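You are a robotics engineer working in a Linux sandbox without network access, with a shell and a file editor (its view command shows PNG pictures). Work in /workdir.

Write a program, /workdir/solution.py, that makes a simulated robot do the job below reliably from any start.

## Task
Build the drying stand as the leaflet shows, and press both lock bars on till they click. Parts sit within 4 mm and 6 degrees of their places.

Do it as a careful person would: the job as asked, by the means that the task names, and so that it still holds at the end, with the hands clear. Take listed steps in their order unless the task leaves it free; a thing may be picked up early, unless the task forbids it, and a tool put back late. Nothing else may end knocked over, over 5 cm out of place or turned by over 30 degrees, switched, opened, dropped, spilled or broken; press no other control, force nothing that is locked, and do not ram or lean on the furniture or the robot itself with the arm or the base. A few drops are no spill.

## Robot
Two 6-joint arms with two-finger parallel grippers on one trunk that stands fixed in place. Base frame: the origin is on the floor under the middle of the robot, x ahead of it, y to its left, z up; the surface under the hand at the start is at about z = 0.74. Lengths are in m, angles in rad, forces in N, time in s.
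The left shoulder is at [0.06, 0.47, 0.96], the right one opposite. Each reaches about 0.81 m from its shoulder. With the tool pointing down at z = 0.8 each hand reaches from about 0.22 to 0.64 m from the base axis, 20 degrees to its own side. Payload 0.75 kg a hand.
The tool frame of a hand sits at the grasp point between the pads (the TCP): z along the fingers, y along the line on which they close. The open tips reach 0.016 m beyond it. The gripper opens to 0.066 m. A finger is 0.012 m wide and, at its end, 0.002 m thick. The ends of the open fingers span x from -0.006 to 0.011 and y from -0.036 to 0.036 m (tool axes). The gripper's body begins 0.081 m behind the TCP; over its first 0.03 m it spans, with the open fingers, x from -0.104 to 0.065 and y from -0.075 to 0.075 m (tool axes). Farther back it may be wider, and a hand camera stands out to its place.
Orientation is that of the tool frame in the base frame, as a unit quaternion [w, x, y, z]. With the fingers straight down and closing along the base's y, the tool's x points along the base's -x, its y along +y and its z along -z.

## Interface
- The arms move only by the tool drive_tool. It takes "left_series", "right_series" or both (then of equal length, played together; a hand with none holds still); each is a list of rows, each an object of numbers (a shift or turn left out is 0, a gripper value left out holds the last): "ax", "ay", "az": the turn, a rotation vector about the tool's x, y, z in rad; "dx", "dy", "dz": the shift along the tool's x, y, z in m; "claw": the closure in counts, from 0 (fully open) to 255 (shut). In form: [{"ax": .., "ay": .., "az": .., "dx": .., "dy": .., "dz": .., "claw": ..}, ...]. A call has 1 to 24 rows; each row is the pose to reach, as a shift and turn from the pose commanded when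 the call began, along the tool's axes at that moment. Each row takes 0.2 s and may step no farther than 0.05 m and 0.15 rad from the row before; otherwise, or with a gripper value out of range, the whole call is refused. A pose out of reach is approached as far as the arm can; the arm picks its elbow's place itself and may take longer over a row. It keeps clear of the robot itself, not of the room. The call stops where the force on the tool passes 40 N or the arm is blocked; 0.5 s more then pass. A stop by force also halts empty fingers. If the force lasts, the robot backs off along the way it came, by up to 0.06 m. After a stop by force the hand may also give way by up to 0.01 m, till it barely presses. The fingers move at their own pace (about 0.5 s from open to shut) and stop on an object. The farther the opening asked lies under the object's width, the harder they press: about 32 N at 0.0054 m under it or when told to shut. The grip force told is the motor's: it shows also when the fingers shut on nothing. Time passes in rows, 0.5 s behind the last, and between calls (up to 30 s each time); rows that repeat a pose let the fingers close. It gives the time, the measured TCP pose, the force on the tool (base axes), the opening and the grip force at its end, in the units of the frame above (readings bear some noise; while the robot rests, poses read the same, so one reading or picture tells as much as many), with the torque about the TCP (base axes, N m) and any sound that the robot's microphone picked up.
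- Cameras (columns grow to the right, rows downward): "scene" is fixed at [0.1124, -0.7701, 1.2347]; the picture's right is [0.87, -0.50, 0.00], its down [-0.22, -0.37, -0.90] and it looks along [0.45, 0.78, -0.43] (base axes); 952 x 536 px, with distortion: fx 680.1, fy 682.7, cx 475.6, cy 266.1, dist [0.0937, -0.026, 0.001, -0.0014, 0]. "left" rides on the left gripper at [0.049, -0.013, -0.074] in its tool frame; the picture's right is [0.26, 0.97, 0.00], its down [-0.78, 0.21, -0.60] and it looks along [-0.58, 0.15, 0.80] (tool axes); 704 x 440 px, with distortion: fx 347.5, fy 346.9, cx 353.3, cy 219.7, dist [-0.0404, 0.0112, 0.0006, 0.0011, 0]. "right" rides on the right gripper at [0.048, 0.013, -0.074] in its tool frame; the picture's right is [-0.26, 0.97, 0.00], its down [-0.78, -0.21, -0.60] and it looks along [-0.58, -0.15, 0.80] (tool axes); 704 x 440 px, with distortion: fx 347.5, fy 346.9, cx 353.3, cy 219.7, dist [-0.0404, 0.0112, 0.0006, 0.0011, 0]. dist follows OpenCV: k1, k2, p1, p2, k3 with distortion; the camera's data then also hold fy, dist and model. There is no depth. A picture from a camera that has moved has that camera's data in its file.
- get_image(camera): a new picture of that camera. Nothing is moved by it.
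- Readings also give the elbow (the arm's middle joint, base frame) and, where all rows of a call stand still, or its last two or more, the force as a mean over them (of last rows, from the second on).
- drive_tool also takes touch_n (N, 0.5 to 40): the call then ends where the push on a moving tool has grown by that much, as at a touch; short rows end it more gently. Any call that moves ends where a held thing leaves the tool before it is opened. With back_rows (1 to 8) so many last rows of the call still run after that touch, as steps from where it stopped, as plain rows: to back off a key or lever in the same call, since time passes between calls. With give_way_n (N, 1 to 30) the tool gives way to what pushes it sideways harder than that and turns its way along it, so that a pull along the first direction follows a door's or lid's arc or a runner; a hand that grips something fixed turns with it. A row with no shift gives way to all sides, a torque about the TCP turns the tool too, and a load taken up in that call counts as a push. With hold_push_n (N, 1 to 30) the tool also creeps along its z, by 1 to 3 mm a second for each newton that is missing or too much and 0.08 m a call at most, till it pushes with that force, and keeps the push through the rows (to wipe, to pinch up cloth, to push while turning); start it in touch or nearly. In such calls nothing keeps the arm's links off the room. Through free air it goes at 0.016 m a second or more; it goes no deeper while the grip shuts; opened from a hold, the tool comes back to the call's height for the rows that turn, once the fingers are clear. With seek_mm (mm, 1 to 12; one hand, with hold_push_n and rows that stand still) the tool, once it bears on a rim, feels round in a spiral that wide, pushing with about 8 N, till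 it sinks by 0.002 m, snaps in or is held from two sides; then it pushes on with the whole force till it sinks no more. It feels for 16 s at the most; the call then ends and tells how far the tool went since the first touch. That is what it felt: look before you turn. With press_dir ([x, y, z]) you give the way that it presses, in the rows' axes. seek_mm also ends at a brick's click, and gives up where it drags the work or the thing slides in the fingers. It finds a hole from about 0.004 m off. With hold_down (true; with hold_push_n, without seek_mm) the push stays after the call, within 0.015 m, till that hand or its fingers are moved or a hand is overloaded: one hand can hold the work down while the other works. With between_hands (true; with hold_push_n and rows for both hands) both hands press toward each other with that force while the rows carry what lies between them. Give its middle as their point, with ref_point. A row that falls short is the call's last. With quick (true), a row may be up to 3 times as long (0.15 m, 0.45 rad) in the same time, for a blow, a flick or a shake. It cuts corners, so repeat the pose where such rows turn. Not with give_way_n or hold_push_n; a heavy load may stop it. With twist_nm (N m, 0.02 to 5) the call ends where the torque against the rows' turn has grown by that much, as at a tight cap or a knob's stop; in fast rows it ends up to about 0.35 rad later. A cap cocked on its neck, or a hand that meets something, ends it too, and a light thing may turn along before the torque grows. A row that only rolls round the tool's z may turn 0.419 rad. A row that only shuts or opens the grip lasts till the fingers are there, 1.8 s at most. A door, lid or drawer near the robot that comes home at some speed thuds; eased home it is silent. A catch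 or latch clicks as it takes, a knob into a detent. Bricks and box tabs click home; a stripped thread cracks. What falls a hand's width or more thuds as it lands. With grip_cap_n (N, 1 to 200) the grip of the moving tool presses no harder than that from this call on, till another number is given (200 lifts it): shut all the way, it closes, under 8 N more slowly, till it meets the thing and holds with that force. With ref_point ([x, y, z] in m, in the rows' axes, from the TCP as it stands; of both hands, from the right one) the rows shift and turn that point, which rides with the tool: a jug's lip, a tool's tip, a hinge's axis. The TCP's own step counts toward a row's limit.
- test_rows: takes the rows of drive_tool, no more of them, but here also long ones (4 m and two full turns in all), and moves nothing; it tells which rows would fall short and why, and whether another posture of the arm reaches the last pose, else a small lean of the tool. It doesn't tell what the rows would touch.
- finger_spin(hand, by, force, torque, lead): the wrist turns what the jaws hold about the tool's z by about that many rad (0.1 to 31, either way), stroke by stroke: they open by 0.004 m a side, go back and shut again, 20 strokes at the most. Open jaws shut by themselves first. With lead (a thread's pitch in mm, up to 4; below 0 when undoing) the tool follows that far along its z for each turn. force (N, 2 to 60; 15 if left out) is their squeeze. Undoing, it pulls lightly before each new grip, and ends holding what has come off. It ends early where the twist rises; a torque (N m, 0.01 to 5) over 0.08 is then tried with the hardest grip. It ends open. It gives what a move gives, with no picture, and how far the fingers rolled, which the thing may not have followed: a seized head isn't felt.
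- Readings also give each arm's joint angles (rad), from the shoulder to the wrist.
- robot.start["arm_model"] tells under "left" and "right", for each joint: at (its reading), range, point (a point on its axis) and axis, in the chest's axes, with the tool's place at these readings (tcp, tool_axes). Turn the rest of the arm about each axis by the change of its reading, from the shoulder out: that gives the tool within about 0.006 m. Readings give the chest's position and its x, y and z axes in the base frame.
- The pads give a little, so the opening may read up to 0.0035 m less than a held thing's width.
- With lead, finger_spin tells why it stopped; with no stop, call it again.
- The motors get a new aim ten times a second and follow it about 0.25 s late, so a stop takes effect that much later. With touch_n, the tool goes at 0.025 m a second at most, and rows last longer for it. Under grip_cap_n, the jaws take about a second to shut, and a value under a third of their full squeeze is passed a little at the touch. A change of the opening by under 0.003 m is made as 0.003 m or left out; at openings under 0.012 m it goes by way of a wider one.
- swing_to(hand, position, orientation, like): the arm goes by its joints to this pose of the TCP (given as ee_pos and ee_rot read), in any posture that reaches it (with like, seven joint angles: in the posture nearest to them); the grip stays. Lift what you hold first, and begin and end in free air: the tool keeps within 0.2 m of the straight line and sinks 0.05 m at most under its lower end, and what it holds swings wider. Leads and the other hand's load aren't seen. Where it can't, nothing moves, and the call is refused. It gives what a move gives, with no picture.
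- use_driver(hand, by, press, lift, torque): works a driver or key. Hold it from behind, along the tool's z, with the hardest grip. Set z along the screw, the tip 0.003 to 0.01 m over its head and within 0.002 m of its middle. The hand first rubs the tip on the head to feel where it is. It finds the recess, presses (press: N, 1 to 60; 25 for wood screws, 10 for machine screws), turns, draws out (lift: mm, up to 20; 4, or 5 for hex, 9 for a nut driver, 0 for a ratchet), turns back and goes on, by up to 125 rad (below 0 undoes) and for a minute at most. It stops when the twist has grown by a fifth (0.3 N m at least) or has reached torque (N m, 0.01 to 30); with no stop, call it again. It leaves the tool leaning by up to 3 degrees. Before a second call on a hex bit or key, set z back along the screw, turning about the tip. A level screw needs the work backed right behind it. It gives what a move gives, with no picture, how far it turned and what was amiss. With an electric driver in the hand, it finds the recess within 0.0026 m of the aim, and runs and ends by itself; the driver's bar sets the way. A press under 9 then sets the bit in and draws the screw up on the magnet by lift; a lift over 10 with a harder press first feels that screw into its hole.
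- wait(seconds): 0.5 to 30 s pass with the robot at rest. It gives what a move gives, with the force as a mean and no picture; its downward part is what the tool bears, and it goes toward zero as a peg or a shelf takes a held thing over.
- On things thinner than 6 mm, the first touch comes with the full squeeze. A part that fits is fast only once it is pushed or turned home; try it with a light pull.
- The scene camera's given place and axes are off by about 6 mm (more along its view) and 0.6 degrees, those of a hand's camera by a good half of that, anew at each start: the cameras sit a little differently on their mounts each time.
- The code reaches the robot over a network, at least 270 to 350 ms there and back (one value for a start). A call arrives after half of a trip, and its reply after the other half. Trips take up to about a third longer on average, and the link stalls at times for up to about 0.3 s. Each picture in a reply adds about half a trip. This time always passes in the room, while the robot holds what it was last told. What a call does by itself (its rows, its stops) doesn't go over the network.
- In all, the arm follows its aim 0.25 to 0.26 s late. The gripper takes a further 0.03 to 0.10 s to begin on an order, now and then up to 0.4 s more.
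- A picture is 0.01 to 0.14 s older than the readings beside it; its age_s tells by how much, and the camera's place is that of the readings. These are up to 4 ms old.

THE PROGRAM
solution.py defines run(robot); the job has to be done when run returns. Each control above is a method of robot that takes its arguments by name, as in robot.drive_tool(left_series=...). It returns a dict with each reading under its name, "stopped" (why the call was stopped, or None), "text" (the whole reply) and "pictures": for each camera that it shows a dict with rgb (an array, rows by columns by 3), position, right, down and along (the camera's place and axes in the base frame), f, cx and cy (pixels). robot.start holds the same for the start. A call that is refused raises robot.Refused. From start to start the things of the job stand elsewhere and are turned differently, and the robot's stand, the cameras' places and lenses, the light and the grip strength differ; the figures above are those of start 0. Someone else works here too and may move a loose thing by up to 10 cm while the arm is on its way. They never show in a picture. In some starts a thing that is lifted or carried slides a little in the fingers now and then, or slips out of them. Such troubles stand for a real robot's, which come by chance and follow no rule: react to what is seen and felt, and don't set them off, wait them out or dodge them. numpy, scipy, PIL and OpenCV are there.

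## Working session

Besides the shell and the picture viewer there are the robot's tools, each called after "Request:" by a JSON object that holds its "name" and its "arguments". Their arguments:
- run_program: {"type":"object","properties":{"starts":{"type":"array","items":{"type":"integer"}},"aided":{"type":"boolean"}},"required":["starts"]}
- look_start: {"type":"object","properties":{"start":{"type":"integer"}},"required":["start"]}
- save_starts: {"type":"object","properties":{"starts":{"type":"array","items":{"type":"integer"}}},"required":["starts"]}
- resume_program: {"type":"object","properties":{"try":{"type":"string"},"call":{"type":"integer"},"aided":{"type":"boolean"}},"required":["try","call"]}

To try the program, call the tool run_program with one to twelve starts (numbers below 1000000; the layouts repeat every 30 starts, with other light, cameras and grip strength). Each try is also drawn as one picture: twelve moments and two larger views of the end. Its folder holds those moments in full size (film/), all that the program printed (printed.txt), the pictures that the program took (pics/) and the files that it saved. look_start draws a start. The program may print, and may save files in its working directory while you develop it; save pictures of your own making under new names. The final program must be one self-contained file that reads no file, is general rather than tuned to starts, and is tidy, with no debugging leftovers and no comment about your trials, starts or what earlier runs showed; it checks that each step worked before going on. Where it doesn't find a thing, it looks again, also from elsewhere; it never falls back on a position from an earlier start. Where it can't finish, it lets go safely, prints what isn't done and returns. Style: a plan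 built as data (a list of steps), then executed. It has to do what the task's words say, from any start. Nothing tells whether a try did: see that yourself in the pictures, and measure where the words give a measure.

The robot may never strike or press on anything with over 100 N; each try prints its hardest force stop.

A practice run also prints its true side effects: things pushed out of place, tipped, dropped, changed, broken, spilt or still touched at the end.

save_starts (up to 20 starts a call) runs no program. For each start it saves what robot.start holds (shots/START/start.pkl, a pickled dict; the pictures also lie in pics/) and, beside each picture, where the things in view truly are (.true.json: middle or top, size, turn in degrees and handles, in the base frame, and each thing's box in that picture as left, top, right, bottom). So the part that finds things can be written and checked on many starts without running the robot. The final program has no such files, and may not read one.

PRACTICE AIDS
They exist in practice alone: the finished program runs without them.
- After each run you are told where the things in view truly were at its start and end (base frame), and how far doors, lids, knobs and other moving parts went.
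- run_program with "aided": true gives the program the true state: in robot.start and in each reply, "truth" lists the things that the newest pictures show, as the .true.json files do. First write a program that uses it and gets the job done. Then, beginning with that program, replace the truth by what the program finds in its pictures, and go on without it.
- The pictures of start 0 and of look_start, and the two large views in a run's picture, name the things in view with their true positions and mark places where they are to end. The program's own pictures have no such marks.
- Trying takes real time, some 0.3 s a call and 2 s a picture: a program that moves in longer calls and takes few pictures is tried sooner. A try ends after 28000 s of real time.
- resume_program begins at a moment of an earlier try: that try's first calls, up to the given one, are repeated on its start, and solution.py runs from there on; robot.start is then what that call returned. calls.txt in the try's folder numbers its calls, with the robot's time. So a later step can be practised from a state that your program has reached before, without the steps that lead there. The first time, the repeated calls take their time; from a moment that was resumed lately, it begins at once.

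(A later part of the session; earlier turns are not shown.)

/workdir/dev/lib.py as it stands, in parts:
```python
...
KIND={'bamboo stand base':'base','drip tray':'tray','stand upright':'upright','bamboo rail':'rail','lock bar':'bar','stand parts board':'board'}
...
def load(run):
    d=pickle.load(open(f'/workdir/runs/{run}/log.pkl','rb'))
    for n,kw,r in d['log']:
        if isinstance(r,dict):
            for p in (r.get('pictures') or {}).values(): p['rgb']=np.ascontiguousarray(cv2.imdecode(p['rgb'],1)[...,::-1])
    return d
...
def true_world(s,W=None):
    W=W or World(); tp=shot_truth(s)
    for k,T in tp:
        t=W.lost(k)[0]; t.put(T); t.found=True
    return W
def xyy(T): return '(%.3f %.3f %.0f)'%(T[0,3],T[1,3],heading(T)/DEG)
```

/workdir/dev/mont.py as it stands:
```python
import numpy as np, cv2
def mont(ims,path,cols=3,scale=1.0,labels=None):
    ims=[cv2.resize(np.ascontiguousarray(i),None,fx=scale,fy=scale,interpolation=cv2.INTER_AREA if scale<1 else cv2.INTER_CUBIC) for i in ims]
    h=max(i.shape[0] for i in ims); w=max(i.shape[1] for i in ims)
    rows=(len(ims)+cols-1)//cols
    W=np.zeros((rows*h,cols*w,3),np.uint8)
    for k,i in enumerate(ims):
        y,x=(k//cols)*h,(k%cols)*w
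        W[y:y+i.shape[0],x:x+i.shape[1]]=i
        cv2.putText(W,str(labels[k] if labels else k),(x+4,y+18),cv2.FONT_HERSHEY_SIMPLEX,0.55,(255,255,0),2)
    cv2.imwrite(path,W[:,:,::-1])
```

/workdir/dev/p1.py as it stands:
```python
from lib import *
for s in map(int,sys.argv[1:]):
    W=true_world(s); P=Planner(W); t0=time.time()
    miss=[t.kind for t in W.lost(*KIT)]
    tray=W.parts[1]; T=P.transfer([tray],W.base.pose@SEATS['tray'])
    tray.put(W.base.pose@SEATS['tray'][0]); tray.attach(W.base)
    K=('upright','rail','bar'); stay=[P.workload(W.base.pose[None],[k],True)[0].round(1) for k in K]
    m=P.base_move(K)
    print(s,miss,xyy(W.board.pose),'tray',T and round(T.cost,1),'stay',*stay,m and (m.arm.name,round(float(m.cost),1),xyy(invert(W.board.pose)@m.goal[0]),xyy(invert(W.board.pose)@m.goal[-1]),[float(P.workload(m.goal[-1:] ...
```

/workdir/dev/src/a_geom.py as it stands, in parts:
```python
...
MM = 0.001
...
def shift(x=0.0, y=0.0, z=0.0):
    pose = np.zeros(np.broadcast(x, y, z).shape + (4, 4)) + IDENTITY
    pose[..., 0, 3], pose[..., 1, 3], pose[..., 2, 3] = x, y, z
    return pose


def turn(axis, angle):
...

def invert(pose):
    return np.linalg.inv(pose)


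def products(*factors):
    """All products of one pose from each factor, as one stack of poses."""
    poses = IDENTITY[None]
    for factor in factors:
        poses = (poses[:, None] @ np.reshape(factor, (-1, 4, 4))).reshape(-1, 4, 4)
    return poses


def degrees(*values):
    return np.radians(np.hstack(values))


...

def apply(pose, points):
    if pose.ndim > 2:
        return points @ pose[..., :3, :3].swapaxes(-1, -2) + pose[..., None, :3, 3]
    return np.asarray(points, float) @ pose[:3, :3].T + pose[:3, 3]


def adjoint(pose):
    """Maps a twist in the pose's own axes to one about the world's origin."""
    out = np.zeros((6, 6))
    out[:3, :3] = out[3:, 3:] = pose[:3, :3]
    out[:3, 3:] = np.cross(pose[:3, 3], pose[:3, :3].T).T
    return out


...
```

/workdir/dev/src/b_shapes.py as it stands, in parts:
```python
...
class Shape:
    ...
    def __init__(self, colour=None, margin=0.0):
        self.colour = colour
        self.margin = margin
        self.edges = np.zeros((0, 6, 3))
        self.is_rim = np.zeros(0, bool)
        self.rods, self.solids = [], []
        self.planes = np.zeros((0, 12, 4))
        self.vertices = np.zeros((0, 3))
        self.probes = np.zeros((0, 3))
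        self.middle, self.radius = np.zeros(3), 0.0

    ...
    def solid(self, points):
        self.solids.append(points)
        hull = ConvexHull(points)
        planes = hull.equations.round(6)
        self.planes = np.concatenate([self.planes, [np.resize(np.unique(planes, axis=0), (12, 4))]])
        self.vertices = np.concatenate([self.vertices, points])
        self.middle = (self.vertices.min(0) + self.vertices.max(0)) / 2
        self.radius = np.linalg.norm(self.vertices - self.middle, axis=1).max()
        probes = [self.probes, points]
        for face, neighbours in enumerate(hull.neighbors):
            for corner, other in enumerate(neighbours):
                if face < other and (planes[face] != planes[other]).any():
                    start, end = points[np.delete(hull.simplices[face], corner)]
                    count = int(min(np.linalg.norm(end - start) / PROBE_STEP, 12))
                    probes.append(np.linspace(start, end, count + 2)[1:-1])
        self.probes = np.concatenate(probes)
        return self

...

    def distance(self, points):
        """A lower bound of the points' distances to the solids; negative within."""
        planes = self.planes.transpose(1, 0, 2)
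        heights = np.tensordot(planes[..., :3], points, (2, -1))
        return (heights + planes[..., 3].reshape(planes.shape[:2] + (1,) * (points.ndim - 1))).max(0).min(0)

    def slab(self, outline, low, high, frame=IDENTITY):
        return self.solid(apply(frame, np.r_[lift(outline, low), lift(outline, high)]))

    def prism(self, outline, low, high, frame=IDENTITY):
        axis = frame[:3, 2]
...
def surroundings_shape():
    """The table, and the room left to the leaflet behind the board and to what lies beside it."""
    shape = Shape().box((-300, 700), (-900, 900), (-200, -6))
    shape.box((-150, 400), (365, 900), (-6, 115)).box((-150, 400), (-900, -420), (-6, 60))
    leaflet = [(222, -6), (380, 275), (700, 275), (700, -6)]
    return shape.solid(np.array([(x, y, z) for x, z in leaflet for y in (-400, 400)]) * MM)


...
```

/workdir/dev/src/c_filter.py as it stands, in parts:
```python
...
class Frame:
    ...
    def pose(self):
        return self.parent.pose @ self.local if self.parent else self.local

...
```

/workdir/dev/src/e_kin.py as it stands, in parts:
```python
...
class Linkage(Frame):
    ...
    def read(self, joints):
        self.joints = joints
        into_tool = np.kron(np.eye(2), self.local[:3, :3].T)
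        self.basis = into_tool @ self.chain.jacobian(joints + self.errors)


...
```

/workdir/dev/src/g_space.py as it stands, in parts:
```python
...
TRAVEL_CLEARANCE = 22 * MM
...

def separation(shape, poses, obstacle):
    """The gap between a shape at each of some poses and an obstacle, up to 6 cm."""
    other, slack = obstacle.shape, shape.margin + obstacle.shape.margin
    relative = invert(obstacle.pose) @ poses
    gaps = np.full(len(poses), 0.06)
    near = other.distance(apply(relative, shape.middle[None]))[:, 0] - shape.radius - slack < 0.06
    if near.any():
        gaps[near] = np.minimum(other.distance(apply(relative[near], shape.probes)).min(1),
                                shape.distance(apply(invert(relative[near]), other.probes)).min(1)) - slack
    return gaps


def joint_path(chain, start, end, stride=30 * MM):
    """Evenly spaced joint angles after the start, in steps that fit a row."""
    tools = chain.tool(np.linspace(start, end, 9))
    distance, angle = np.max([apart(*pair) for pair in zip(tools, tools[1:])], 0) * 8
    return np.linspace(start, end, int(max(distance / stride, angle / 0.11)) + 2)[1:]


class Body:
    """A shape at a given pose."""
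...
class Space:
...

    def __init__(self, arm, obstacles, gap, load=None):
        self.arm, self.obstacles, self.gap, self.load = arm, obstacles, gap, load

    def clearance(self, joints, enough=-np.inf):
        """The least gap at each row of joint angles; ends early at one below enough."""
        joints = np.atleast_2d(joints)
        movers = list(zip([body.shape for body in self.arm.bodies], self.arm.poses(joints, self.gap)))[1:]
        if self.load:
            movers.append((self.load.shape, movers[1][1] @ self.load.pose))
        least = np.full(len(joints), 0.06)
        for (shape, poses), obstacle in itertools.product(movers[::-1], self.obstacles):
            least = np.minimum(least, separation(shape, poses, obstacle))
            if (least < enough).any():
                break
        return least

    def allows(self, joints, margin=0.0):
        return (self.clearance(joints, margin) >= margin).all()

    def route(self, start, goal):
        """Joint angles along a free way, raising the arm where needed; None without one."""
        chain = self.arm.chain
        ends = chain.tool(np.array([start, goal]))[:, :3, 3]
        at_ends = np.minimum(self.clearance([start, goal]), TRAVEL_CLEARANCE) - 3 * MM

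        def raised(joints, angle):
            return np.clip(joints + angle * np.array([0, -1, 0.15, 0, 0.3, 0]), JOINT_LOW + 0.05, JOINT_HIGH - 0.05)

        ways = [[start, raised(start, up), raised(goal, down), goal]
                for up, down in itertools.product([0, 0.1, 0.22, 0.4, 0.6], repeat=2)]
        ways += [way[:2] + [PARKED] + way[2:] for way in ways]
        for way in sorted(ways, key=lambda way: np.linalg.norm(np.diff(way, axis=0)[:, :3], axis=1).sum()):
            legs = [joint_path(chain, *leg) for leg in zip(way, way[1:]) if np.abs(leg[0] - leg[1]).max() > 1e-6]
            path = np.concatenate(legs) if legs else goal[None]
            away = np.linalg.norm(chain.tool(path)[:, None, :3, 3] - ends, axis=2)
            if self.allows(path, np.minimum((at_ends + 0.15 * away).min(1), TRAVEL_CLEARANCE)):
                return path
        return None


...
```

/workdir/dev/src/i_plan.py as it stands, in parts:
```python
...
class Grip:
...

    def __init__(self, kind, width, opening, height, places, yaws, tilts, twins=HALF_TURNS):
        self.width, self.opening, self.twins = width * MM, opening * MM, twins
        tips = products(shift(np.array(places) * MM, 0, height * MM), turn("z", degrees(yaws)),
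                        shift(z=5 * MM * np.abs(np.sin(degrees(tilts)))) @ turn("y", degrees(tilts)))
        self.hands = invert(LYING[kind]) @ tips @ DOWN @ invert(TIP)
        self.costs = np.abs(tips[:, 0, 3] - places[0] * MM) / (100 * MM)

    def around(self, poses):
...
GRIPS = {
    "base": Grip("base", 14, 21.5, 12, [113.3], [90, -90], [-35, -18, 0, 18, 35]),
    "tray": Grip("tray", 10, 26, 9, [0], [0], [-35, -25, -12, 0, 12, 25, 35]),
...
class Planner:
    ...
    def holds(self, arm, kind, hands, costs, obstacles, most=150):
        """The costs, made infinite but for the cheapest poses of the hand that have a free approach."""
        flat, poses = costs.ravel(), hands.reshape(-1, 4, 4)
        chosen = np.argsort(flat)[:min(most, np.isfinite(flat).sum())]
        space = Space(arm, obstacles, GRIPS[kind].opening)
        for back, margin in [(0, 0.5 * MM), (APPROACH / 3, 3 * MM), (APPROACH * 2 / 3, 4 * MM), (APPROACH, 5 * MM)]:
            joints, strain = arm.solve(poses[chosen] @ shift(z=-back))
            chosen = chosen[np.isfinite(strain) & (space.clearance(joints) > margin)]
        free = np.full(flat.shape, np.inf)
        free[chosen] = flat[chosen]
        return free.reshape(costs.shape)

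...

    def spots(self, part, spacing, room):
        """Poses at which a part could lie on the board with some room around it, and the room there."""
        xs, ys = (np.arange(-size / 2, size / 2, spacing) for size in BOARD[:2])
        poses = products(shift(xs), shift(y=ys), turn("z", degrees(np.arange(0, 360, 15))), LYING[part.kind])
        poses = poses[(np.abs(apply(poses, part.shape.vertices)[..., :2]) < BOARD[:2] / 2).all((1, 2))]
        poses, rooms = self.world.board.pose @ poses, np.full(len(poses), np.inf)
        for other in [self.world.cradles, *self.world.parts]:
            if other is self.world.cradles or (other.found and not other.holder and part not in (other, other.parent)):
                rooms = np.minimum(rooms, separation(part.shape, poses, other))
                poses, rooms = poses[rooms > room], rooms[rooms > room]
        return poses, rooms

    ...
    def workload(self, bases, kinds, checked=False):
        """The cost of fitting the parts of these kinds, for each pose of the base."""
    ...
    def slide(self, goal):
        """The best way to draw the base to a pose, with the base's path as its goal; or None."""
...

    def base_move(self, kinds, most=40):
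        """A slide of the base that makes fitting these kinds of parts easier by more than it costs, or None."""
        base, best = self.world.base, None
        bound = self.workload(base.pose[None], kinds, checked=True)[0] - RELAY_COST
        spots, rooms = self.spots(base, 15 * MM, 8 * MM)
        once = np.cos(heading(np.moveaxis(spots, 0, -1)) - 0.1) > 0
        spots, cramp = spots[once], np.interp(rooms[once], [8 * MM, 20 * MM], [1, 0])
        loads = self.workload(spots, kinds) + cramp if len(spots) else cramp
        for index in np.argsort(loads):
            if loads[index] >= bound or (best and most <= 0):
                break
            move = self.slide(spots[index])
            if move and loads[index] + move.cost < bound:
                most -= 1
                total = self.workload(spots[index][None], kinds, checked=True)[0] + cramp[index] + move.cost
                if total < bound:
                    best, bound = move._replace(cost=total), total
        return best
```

```bash
cd /workdir/dev; cat > ed.py <<'EOF'
def sub(f,a,b,n=1):
    import glob
    p=glob.glob(f'/workdir/dev/src/{f}_*.py')[0] if len(f)==1 else '/workdir/dev/'+f
    s=open(p).read()
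    assert s.count(a)>=1,(f,a)
    assert n!=1 or s.count(a)==1,('multi',f,a)
    open(p,'w').write(s.replace(a,b))
def cut(f,a,b,new):
    "replace from marker a up to (not including) marker b"
    import glob
    p=glob.glob(f'/workdir/dev/src/{f}_*.py')[0]
    s=open(p).read(); assert s.count(a)==1,(f,a,s.count(a))
    i=s.index(a); j=s.index(b,i+1) if b else len(s)
    open(p,'w').write(s[:i]+new+s[j:])
EOF
python - <<'EOF'
from ed import *
cut('b','    def distance(self, points):','    def slab(','''    def distance(self, points):
        """A lower bound of the points' distances to the solids; negative within."""
        return (self.planes[..., :3] @ points.T + self.planes[..., 3:]).max(1).min(0)

    def beside(self, points, distance):
        """Which points lie within a distance of the box around the shape."""
        x, y, z = np.moveaxis(np.abs(points - self.middle) < self.half + distance, -1, 0)
        return x & y & z

''')
sub('b','self.middle, self.radius = np.zeros(3), 0.0','self.middle, self.half, self.radius = np.zeros(3), np.zeros(3), 0.0')
sub('b','''        self.radius = np.linalg.norm(self.vertices''','''        self.half = self.vertices.max(0) - self.middle
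        self.radius = np.linalg.norm(self.vertices''')
cut('a','def invert(pose):','def products','''def invert(pose):
    inverse = pose.copy()
    inverse[..., :3, :3] = pose[..., :3, :3].swapaxes(-1, -2)
    inverse[..., :3, 3:] = -inverse[..., :3, :3] @ pose[..., :3, 3:]
    return inverse


''')
cut('a','def apply(pose, points):','def adjoint','''def apply(pose, points):
    if pose.ndim > 2:
        moved = pose[..., :3, :].reshape(-1, 4) @ np.vstack([points.T, np.ones(len(points))])
        return moved.reshape(*pose.shape[:-2], 3, len(points)).swapaxes(-1, -2)
    return np.asarray(points, float) @ pose[:3, :3].T + pose[:3, 3]


''')
cut('g','def separation(','def joint_path','''def separation(shape, poses, obstacle, limit=30 * MM):
    """The gap between a shape at each of some poses and an obstacle, up to a limit."""
    other, slack = obstacle.shape, shape.margin + obstacle.shape.margin
    gaps, into = np.full(len(poses), limit), invert(obstacle.pose)
    near = np.flatnonzero(other.beside(apply(into, apply(poses, shape.middle[None])[:, 0]), shape.radius + slack + limit))
    if len(near):
        relative = into @ poses[near]
        for solid, points in [(other, apply(relative, shape.probes)), (shape, apply(invert(relative), other.probes))]:
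            rows, columns = np.nonzero(solid.beside(points, slack + limit))
            np.minimum.at(gaps, near[rows], solid.distance(points[rows, columns]) - slack)
    return gaps


''')
cut('g','    def __init__(self, arm, obstacles, gap, load=None):','    def route','''    def __init__(self, arm, obstacles, gap, load=None):
        self.arm, self.gap, self.load = arm, gap, load
        self.obstacles = [Body(obstacle.shape, obstacle.pose) for obstacle in obstacles]

    def gaps(self, joints, limit):
        """The gaps at each row of joint angles, for one pair of bodies after the other."""
        movers = list(zip([body.shape for body in self.arm.bodies], self.arm.poses(np.atleast_2d(joints), self.gap)))[1:]
        if self.load:
            movers.append((self.load.shape, movers[1][1] @ self.load.pose))
        for (shape, poses), obstacle in itertools.product(movers[::-1], self.obstacles):
            yield separation(shape, poses, obstacle, limit)

    def clearance(self, joints, limit=TRAVEL_CLEARANCE):
        return np.min(list(self.gaps(joints, limit)), 0)

    def allows(self, joints, margin):
        return all((gaps >= margin).all() for gaps in self.gaps(joints, max(np.max(margin), 0.0)))

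''')
sub('g','np.minimum(self.clearance([start, goal]), TRAVEL_CLEARANCE) - 3 * MM','self.clearance([start, goal]) - 3 * MM')
sub('i','(space.clearance(joints) > margin)','(space.clearance(joints, margin) >= margin)')
EOF
python -m cProfile -s tottime p1.py 0 | head -20 | cut -c1-150
```

```text
0 [] (0.523 -0.090 0) tray 4.5 stay inf 13.8 inf ('right', 20.3, '(0.060 0.000 -90)', '(-0.030 -0.010 165)', [4.1, 8.3, 2.9]) 13s
         9714455 function calls (9698854 primitive calls) in 13.675 seconds

   Ordered by: internal time

   ncalls  tottime  percall  cumtime  percall filename:lineno(function)
   123097    2.092    0.000    3.421    0.000 b_shapes.py:99(beside)
    35754    1.404    0.000    1.974    0.000 b_shapes.py:95(distance)
   210481    1.242    0.000    2.583    0.000 a_geom.py:73(apply)
    87343    0.910    0.000   10.913    0.000 g_space.py:10(separation)
    85360    0.631    0.000    0.631    0.000 {method 'reduce' of 'numpy.ufunc' objects}
   112827    0.552    0.000    0.657    0.000 a_geom.py:44(invert)
   258472    0.536    0.000    0.848    0.000 numeric.py:1420(normalize_axis_tuple)
   123283    0.523    0.000    0.523    0.000 {method 'nonzero' of 'numpy.ndarray' objects}
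   129226    0.387    0.000    1.397    0.000 numeric.py:1482(moveaxis)
     3664    0.346    0.000    0.877    0.000 e_kin.py:61(solve)
   123098    0.340    0.000    0.710    0.000 shape_base.py:220(vstack)
   125173    0.225    0.000    0.323    0.000 shape_base.py:80(atleast_2d)
    20209    0.218    0.000    0.244    0.000 a_geom.py:35(turn)
   123136    0.185    0.000    0.246    0.000 numeric.py:171(ones)
```

```bash
cd /workdir/dev; python - <<'EOF'
from ed import *
sub('b','''        x, y, z = np.moveaxis(np.abs(points - self.middle) < self.half + distance, -1, 0)
        return x & y & z
''','''        within = np.abs(points - self.middle) < self.half + distance
        return within[..., 0] & within[..., 1] & within[..., 2]
''')
sub('a','''        moved = pose[..., :3, :].reshape(-1, 4) @ np.vstack([points.T, np.ones(len(points))])
        return moved.reshape(*pose.shape[:-2], 3, len(points)).swapaxes(-1, -2)
''','''        rows = pose[..., :3, :].reshape(-1, 4)
        return (rows[:, :3] @ points.T + rows[:, 3:]).reshape(*pose.shape[:-2], 3, len(points)).swapaxes(-1, -2)
''')
EOF
(timeout 570 python p1.py $(seq 0 14) > o1.txt & timeout 570 python p1.py $(seq 15 29) > o2.txt; wait); cat o1.txt o2.txt
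```

```text
0 [] (0.523 -0.090 0) tray 4.5 stay inf 13.8 inf ('right', 20.3, '(0.060 0.000 -90)', '(-0.030 -0.010 165)', [4.1, 8.3, 2.9]) 9s
1 [] (0.423 -0.040 0) tray None stay 9.7 inf 5.0 ('right', 8.8, '(0.170 -0.004 -83)', '(0.045 0.005 -90)', [3.6, 3.4, 1.2]) 14s
2 [] (0.423 -0.040 0) tray 0.6 stay 4.6 4.8 1.8 None 24s
3 [] (0.423 -0.040 0) tray 0.5 stay 4.6 4.8 1.8 None 24s
4 [] (0.473 0.060 0) tray 1.4 stay 4.1 3.1 2.0 None 2s
5 [] (0.473 -0.090 0) tray 4.8 stay inf 12.7 inf ('right', 12.6, '(0.118 0.015 -10)', '(-0.015 0.020 -0)', [3.7, 6.3, 2.4]) 15s
6 [] (0.423 -0.040 0) tray 2.5 stay inf inf inf None 49s
7 [] (0.423 -0.140 0) tray -0.0 stay 6.6 6.9 2.3 None 80s
8 [] (0.423 0.010 0) tray 0.9 stay 3.6 2.5 1.1 None 1s
9 [] (0.423 -0.040 0) tray 0.6 stay 3.6 4.8 1.8 None 12s
10 [] (0.523 -0.090 0) tray 4.5 stay inf inf inf None 16s
11 [] (0.473 0.060 0) tray 1.5 stay 4.1 3.1 2.0 None 2s
12 [] (0.523 -0.090 0) tray 4.5 stay inf inf inf None 16s
13 [] (0.473 0.060 0) tray 2.2 stay inf 5.3 inf ('left', 7.3, '(0.125 0.009 -8)', '(-0.015 0.020 15)', [4.2, 1.0, 1.7]) 12s
14 [] (0.426 -0.090 0) tray 0.2 stay 3.6 7.7 3.4 ('right', 11.7, '(0.060 0.000 -90)', '(0.000 -0.025 -30)', [3.6, 6.1, 1.4]) 20s
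15 [] (0.423 -0.040 0) tray 0.6 stay 3.6 4.8 1.8 None 14s
16 [] (0.473 -0.090 0) tray 0.6 stay 4.5 inf 5.0 None 44s
17 [] (0.423 -0.040 0) tray 0.6 stay 3.6 inf 1.8 None 70s
18 [] (0.423 -0.090 0) tray 0.3 stay 4.0 9.2 3.4 ('right', 11.9, '(0.092 0.001 81)', '(0.000 -0.025 150)', [3.8, 6.0, 1.4]) 20s
19 [] (0.423 -0.040 0) tray 0.6 stay 3.6 4.8 1.8 None 12s
20 [] (0.423 -0.040 0) tray 0.6 stay 3.6 inf 1.8 None 70s
21 [] (0.423 -0.040 0) tray 0.6 stay 3.6 4.8 1.8 None 12s
22 [] (0.473 -0.040 0) tray 2.0 stay 3.7 inf 2.0 None 39s
23 [] (0.423 -0.140 0) tray -0.0 stay 3.6 6.9 2.3 None 53s
24 [] (0.423 0.060 0) tray 0.5 stay 3.4 1.4 3.3 None 18s
25 [] (0.423 0.010 0) tray 1.1 stay 10.2 3.2 inf ('left', 7.2, '(0.115 0.010 153)', '(0.045 0.005 90)', [3.6, 1.9, 0.9]) 18s
26 [] (0.423 -0.090 0) tray 0.7 stay 5.2 9.4 inf ('right', 11.7, '(0.106 0.005 170)', '(0.000 -0.025 150)', [3.8, 6.0, 1.4]) 19s
27 [] (0.423 -0.090 0) tray 0.2 stay 3.8 7.8 3.3 ('right', 12.2, '(0.060 0.000 -90)', '(0.000 -0.025 -30)', [3.8, 6.2, 1.4]) 18s
28 [] (0.423 -0.040 0) tray 0.6 stay 3.6 4.8 1.8 None 12s
29 [] (0.423 -0.090 0) tray 0.5 stay 5.3 9.3 inf ('right', 11.6, '(0.113 0.020 -173)', '(0.000 -0.025 150)', [3.8, 6.0, 1.4]) 20s
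```

```bash
cd /workdir/dev; cat > t.py <<'EOF'
from lib import *
seen={}
for s in range(30):
    W=true_world(s); B=invert(W.board.pose)
    if s in (6,10,12,16,17,20,22,27): print(s,[xyy(B@p.pose)+'%.3f'%p.pose[2,3] for p in W.parts if p.kind=='rail'],[xyy(B@p.pose) for p in W.parts if p.kind in('bar','base')] if s==6 else '')
    for f in glob.glob(f'/workdir/shots/{s}/pics/*.true.json'):
        j=json.load(open(f)); j=j if isinstance(j,list) else j.get('things',j)
        for t in j:
            if t['name'] not in KIND:
                c=apply(B,t['centre'])
                if abs(c[1])<0.75 and abs(c[0])<0.4: seen.setdefault(t['name'],set()).add((s,*c.round(2).tolist(),*np.round(t['size'],2).tolist()))
for k,v in seen.items():
    v=np.array(list(v)); print(k,len(v),v[:,1:].min(0),v[:,1:].max(0))
EOF
python t.py
```

```text
Traceback (most recent call last):
  File "/workdir/dev/t.py", line 11, in <module>
    if abs(c[1])<0.75 and abs(c[0])<0.4: seen.setdefault(t['name'],set()).add((s,*c.round(2).tolist(),*np.round(t['size'],2).tolist()))
                                                                                                                ~^^^^^^^^
KeyError: 'size'
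```

```bash
cd /workdir/dev; sed -i "s/t\['size'\]/t.get('size',[0,0,0])/" t.py; python t.py; grep -h -A14 't-shirt' ../shots/10/pics/*scene*.true.json | tr -d ' \n' | cut -c1-600
```

```text
6 ['(0.045 0.301 -178)0.748', '(-0.020 0.225 0)0.756', '(-0.020 0.191 0)0.756', '(-0.020 0.157 0)0.756'] ['(0.122 0.001 177)', '(0.115 -0.109 -96)', '(-0.105 -0.116 -90)']
10 ['(-0.046 0.284 -176)0.751', '(-0.020 0.225 0)0.756', '(-0.020 0.191 0)0.756', '(-0.020 0.157 0)0.756'] 
12 ['(0.009 0.309 5)0.748', '(-0.020 0.225 0)0.756', '(-0.020 0.191 0)0.756', '(-0.020 0.157 0)0.756'] 
16 ['(-0.020 0.259 0)0.756', '(-0.011 0.305 -178)0.748', '(-0.020 0.191 0)0.756', '(-0.020 0.157 0)0.756'] 
17 ['(-0.020 0.259 0)0.756', '(-0.008 0.289 0)0.748', '(-0.020 0.191 0)0.756', '(-0.020 0.157 0)0.756'] 
20 ['(-0.020 0.259 0)0.756', '(-0.021 0.301 -178)0.748', '(-0.020 0.191 0)0.756', '(-0.020 0.157 0)0.756'] 
22 ['(-0.020 0.259 0)0.756', '(-0.020 0.225 0)0.756', '(-0.001 0.297 -2)0.748', '(-0.020 0.157 0)0.756'] 
27 ['(-0.033 0.294 -180)0.748', '(-0.020 0.225 0)0.756', '(-0.020 0.191 0)0.756', '(-0.020 0.157 0)0.756'] 
yellow t-shirt 27 [0.04 0.44 0.03 0.   0.   0.  ] [0.05 0.44 0.03 0.   0.   0.  ]
blue mailer right front ear 1 [ 0.04 -0.09 -0.2   0.    0.    0.  ] [ 0.04 -0.09 -0.2   0.    0.    0.  ]
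drying stand leaflet 9 [ 0.32 -0.06  0.13  0.42  0.19  0.26] [0.34 0.09 0.13 0.42 0.19 0.26]
```

```bash
cd /workdir/dev; python - <<'EOF'
from ed import *
sub('b','(365, 900), (-6, 115)','(360, 900), (-6, 62)')
sub('i','width, opening, height, places','width, opening, heights, places')
sub('i','''products(shift(np.array(places) * MM, 0, height * MM), turn("z", degrees(yaws)),''','''products(shift(z=np.array(heights) * MM), shift(np.array(places) * MM), turn("z", degrees(yaws)),''')
sub('i','''        self.costs = np.abs(tips[:, 0, 3] - places[0] * MM) / (100 * MM)
''','''        shallow = np.arange(len(tips)) * len(heights) // len(tips)
        self.costs = np.abs(tips[:, 0, 3] - places[0] * MM) / (100 * MM) + 0.5 * shallow
''')
sub('i','21.5, 12,','21.5, [12],'); sub('i','26, 9,','26, [9],'); sub('i','56, 2,','56, [2],'); sub('i','20, 3,','20, [3, 5],'); sub('i','26, 2,','26, [2],')
cut('i','    def base_move(',None,'''    def base_move(self, kinds):
        """A slide of the base that makes fitting these kinds of parts easier by more than it costs, or None."""
        base, best = self.world.base, None
        bound = self.workload(base.pose[None], kinds, checked=True)[0] - RELAY_COST
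        spots, rooms = self.spots(base, 15 * MM, 8 * MM, turns=180)
        if not len(spots):
            return None
        cramp = np.interp(rooms, [8 * MM, 20 * MM], [1, 0])
        hopes = self.workload(spots, kinds) + cramp
        for _ in range(20):
            index = hopes.argmin()
            if hopes[index] >= bound:
                break
            move = self.slide(spots[index])
            if move and hopes[index] + move.cost < bound:
                total = self.workload(spots[index][None], kinds, checked=True)[0] + cramp[index] + move.cost
                if total < bound:
                    best, bound = move._replace(cost=total), total
            corners = apply(spots, base.shape.vertices)
            hopes[np.linalg.norm(corners - corners[index], axis=2).max(1) < 25 * MM] = np.inf
        return best


''')
sub('i','def spots(self, part, spacing, room):','def spots(self, part, spacing, room, turns=360):')
sub('i','np.arange(0, 360, 15)','np.arange(0, turns, 15)')
EOF
(timeout 570 python p1.py 0 1 2 5 6 7 10 12 > o1.txt & timeout 570 python p1.py 13 14 16 17 18 20 22 23 > o2.txt; wait); cat o1.txt o2.txt
```

```text
0 [] (0.523 -0.090 0) tray 4.5 stay inf 13.8 inf ('right', 20.3, '(0.060 0.000 -90)', '(-0.030 -0.010 165)', [4.1, 8.3, 2.9]) 4s
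1 [] (0.423 -0.040 0) tray None stay 9.7 inf 5.0 ('right', 8.8, '(0.170 -0.004 -83)', '(0.045 0.005 -90)', [3.6, 3.4, 1.2]) 7s
2 [] (0.423 -0.040 0) tray 0.6 stay 4.6 4.8 1.8 None 10s
5 [] (0.473 -0.090 0) tray 4.8 stay inf 12.7 inf ('right', 12.6, '(0.118 0.015 -10)', '(-0.015 0.020 -0)', [3.7, 6.3, 2.4]) 8s
6 [] (0.423 -0.040 0) tray 2.5 stay inf 8.8 inf ('right', 14.5, '(0.122 0.001 177)', '(-0.060 0.005 150)', [5.3, 1.3, 4.4]) 13s
7 [] (0.423 -0.140 0) tray -0.0 stay 6.6 6.9 2.3 None 12s
10 [] (0.523 -0.090 0) tray 4.5 stay inf 14.2 inf ('right', 20.7, '(0.060 0.000 -90)', '(-0.030 -0.010 165)', [4.1, 8.7, 2.9]) 5s
12 [] (0.523 -0.090 0) tray 4.5 stay inf 13.9 inf ('right', 20.2, '(0.060 0.000 -90)', '(-0.030 -0.010 165)', [4.0, 8.4, 2.9]) 4s
13 [] (0.473 0.060 0) tray 2.2 stay inf 5.5 inf ('left', 7.9, '(0.125 0.009 -8)', '(0.000 0.020 15)', [4.3, 1.3, 2.0]) 6s
14 [] (0.426 -0.090 0) tray 0.2 stay 3.6 7.7 3.4 ('right', 11.5, '(0.060 0.000 -90)', '(0.015 -0.025 -30)', [3.6, 6.6, 0.7]) 12s
16 [] (0.473 -0.090 0) tray 0.6 stay 4.5 10.7 5.0 ('right', 13.3, '(0.060 0.000 -90)', '(-0.015 0.020 -180)', [3.7, 6.4, 2.4]) 8s
17 [] (0.423 -0.040 0) tray 0.6 stay 3.6 inf 1.8 None 12s
18 [] (0.423 -0.090 0) tray 0.3 stay 4.0 9.2 3.4 ('right', 12.3, '(0.092 0.001 81)', '(0.015 -0.025 150)', [3.8, 6.8, 1.1]) 13s
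20 [] (0.423 -0.040 0) tray 0.6 stay 3.6 4.9 1.8 None 9s
22 [] (0.473 -0.040 0) tray 2.0 stay 3.7 8.6 2.0 None 6s
23 [] (0.423 -0.140 0) tray -0.0 stay 3.6 6.9 2.3 None 12s
```

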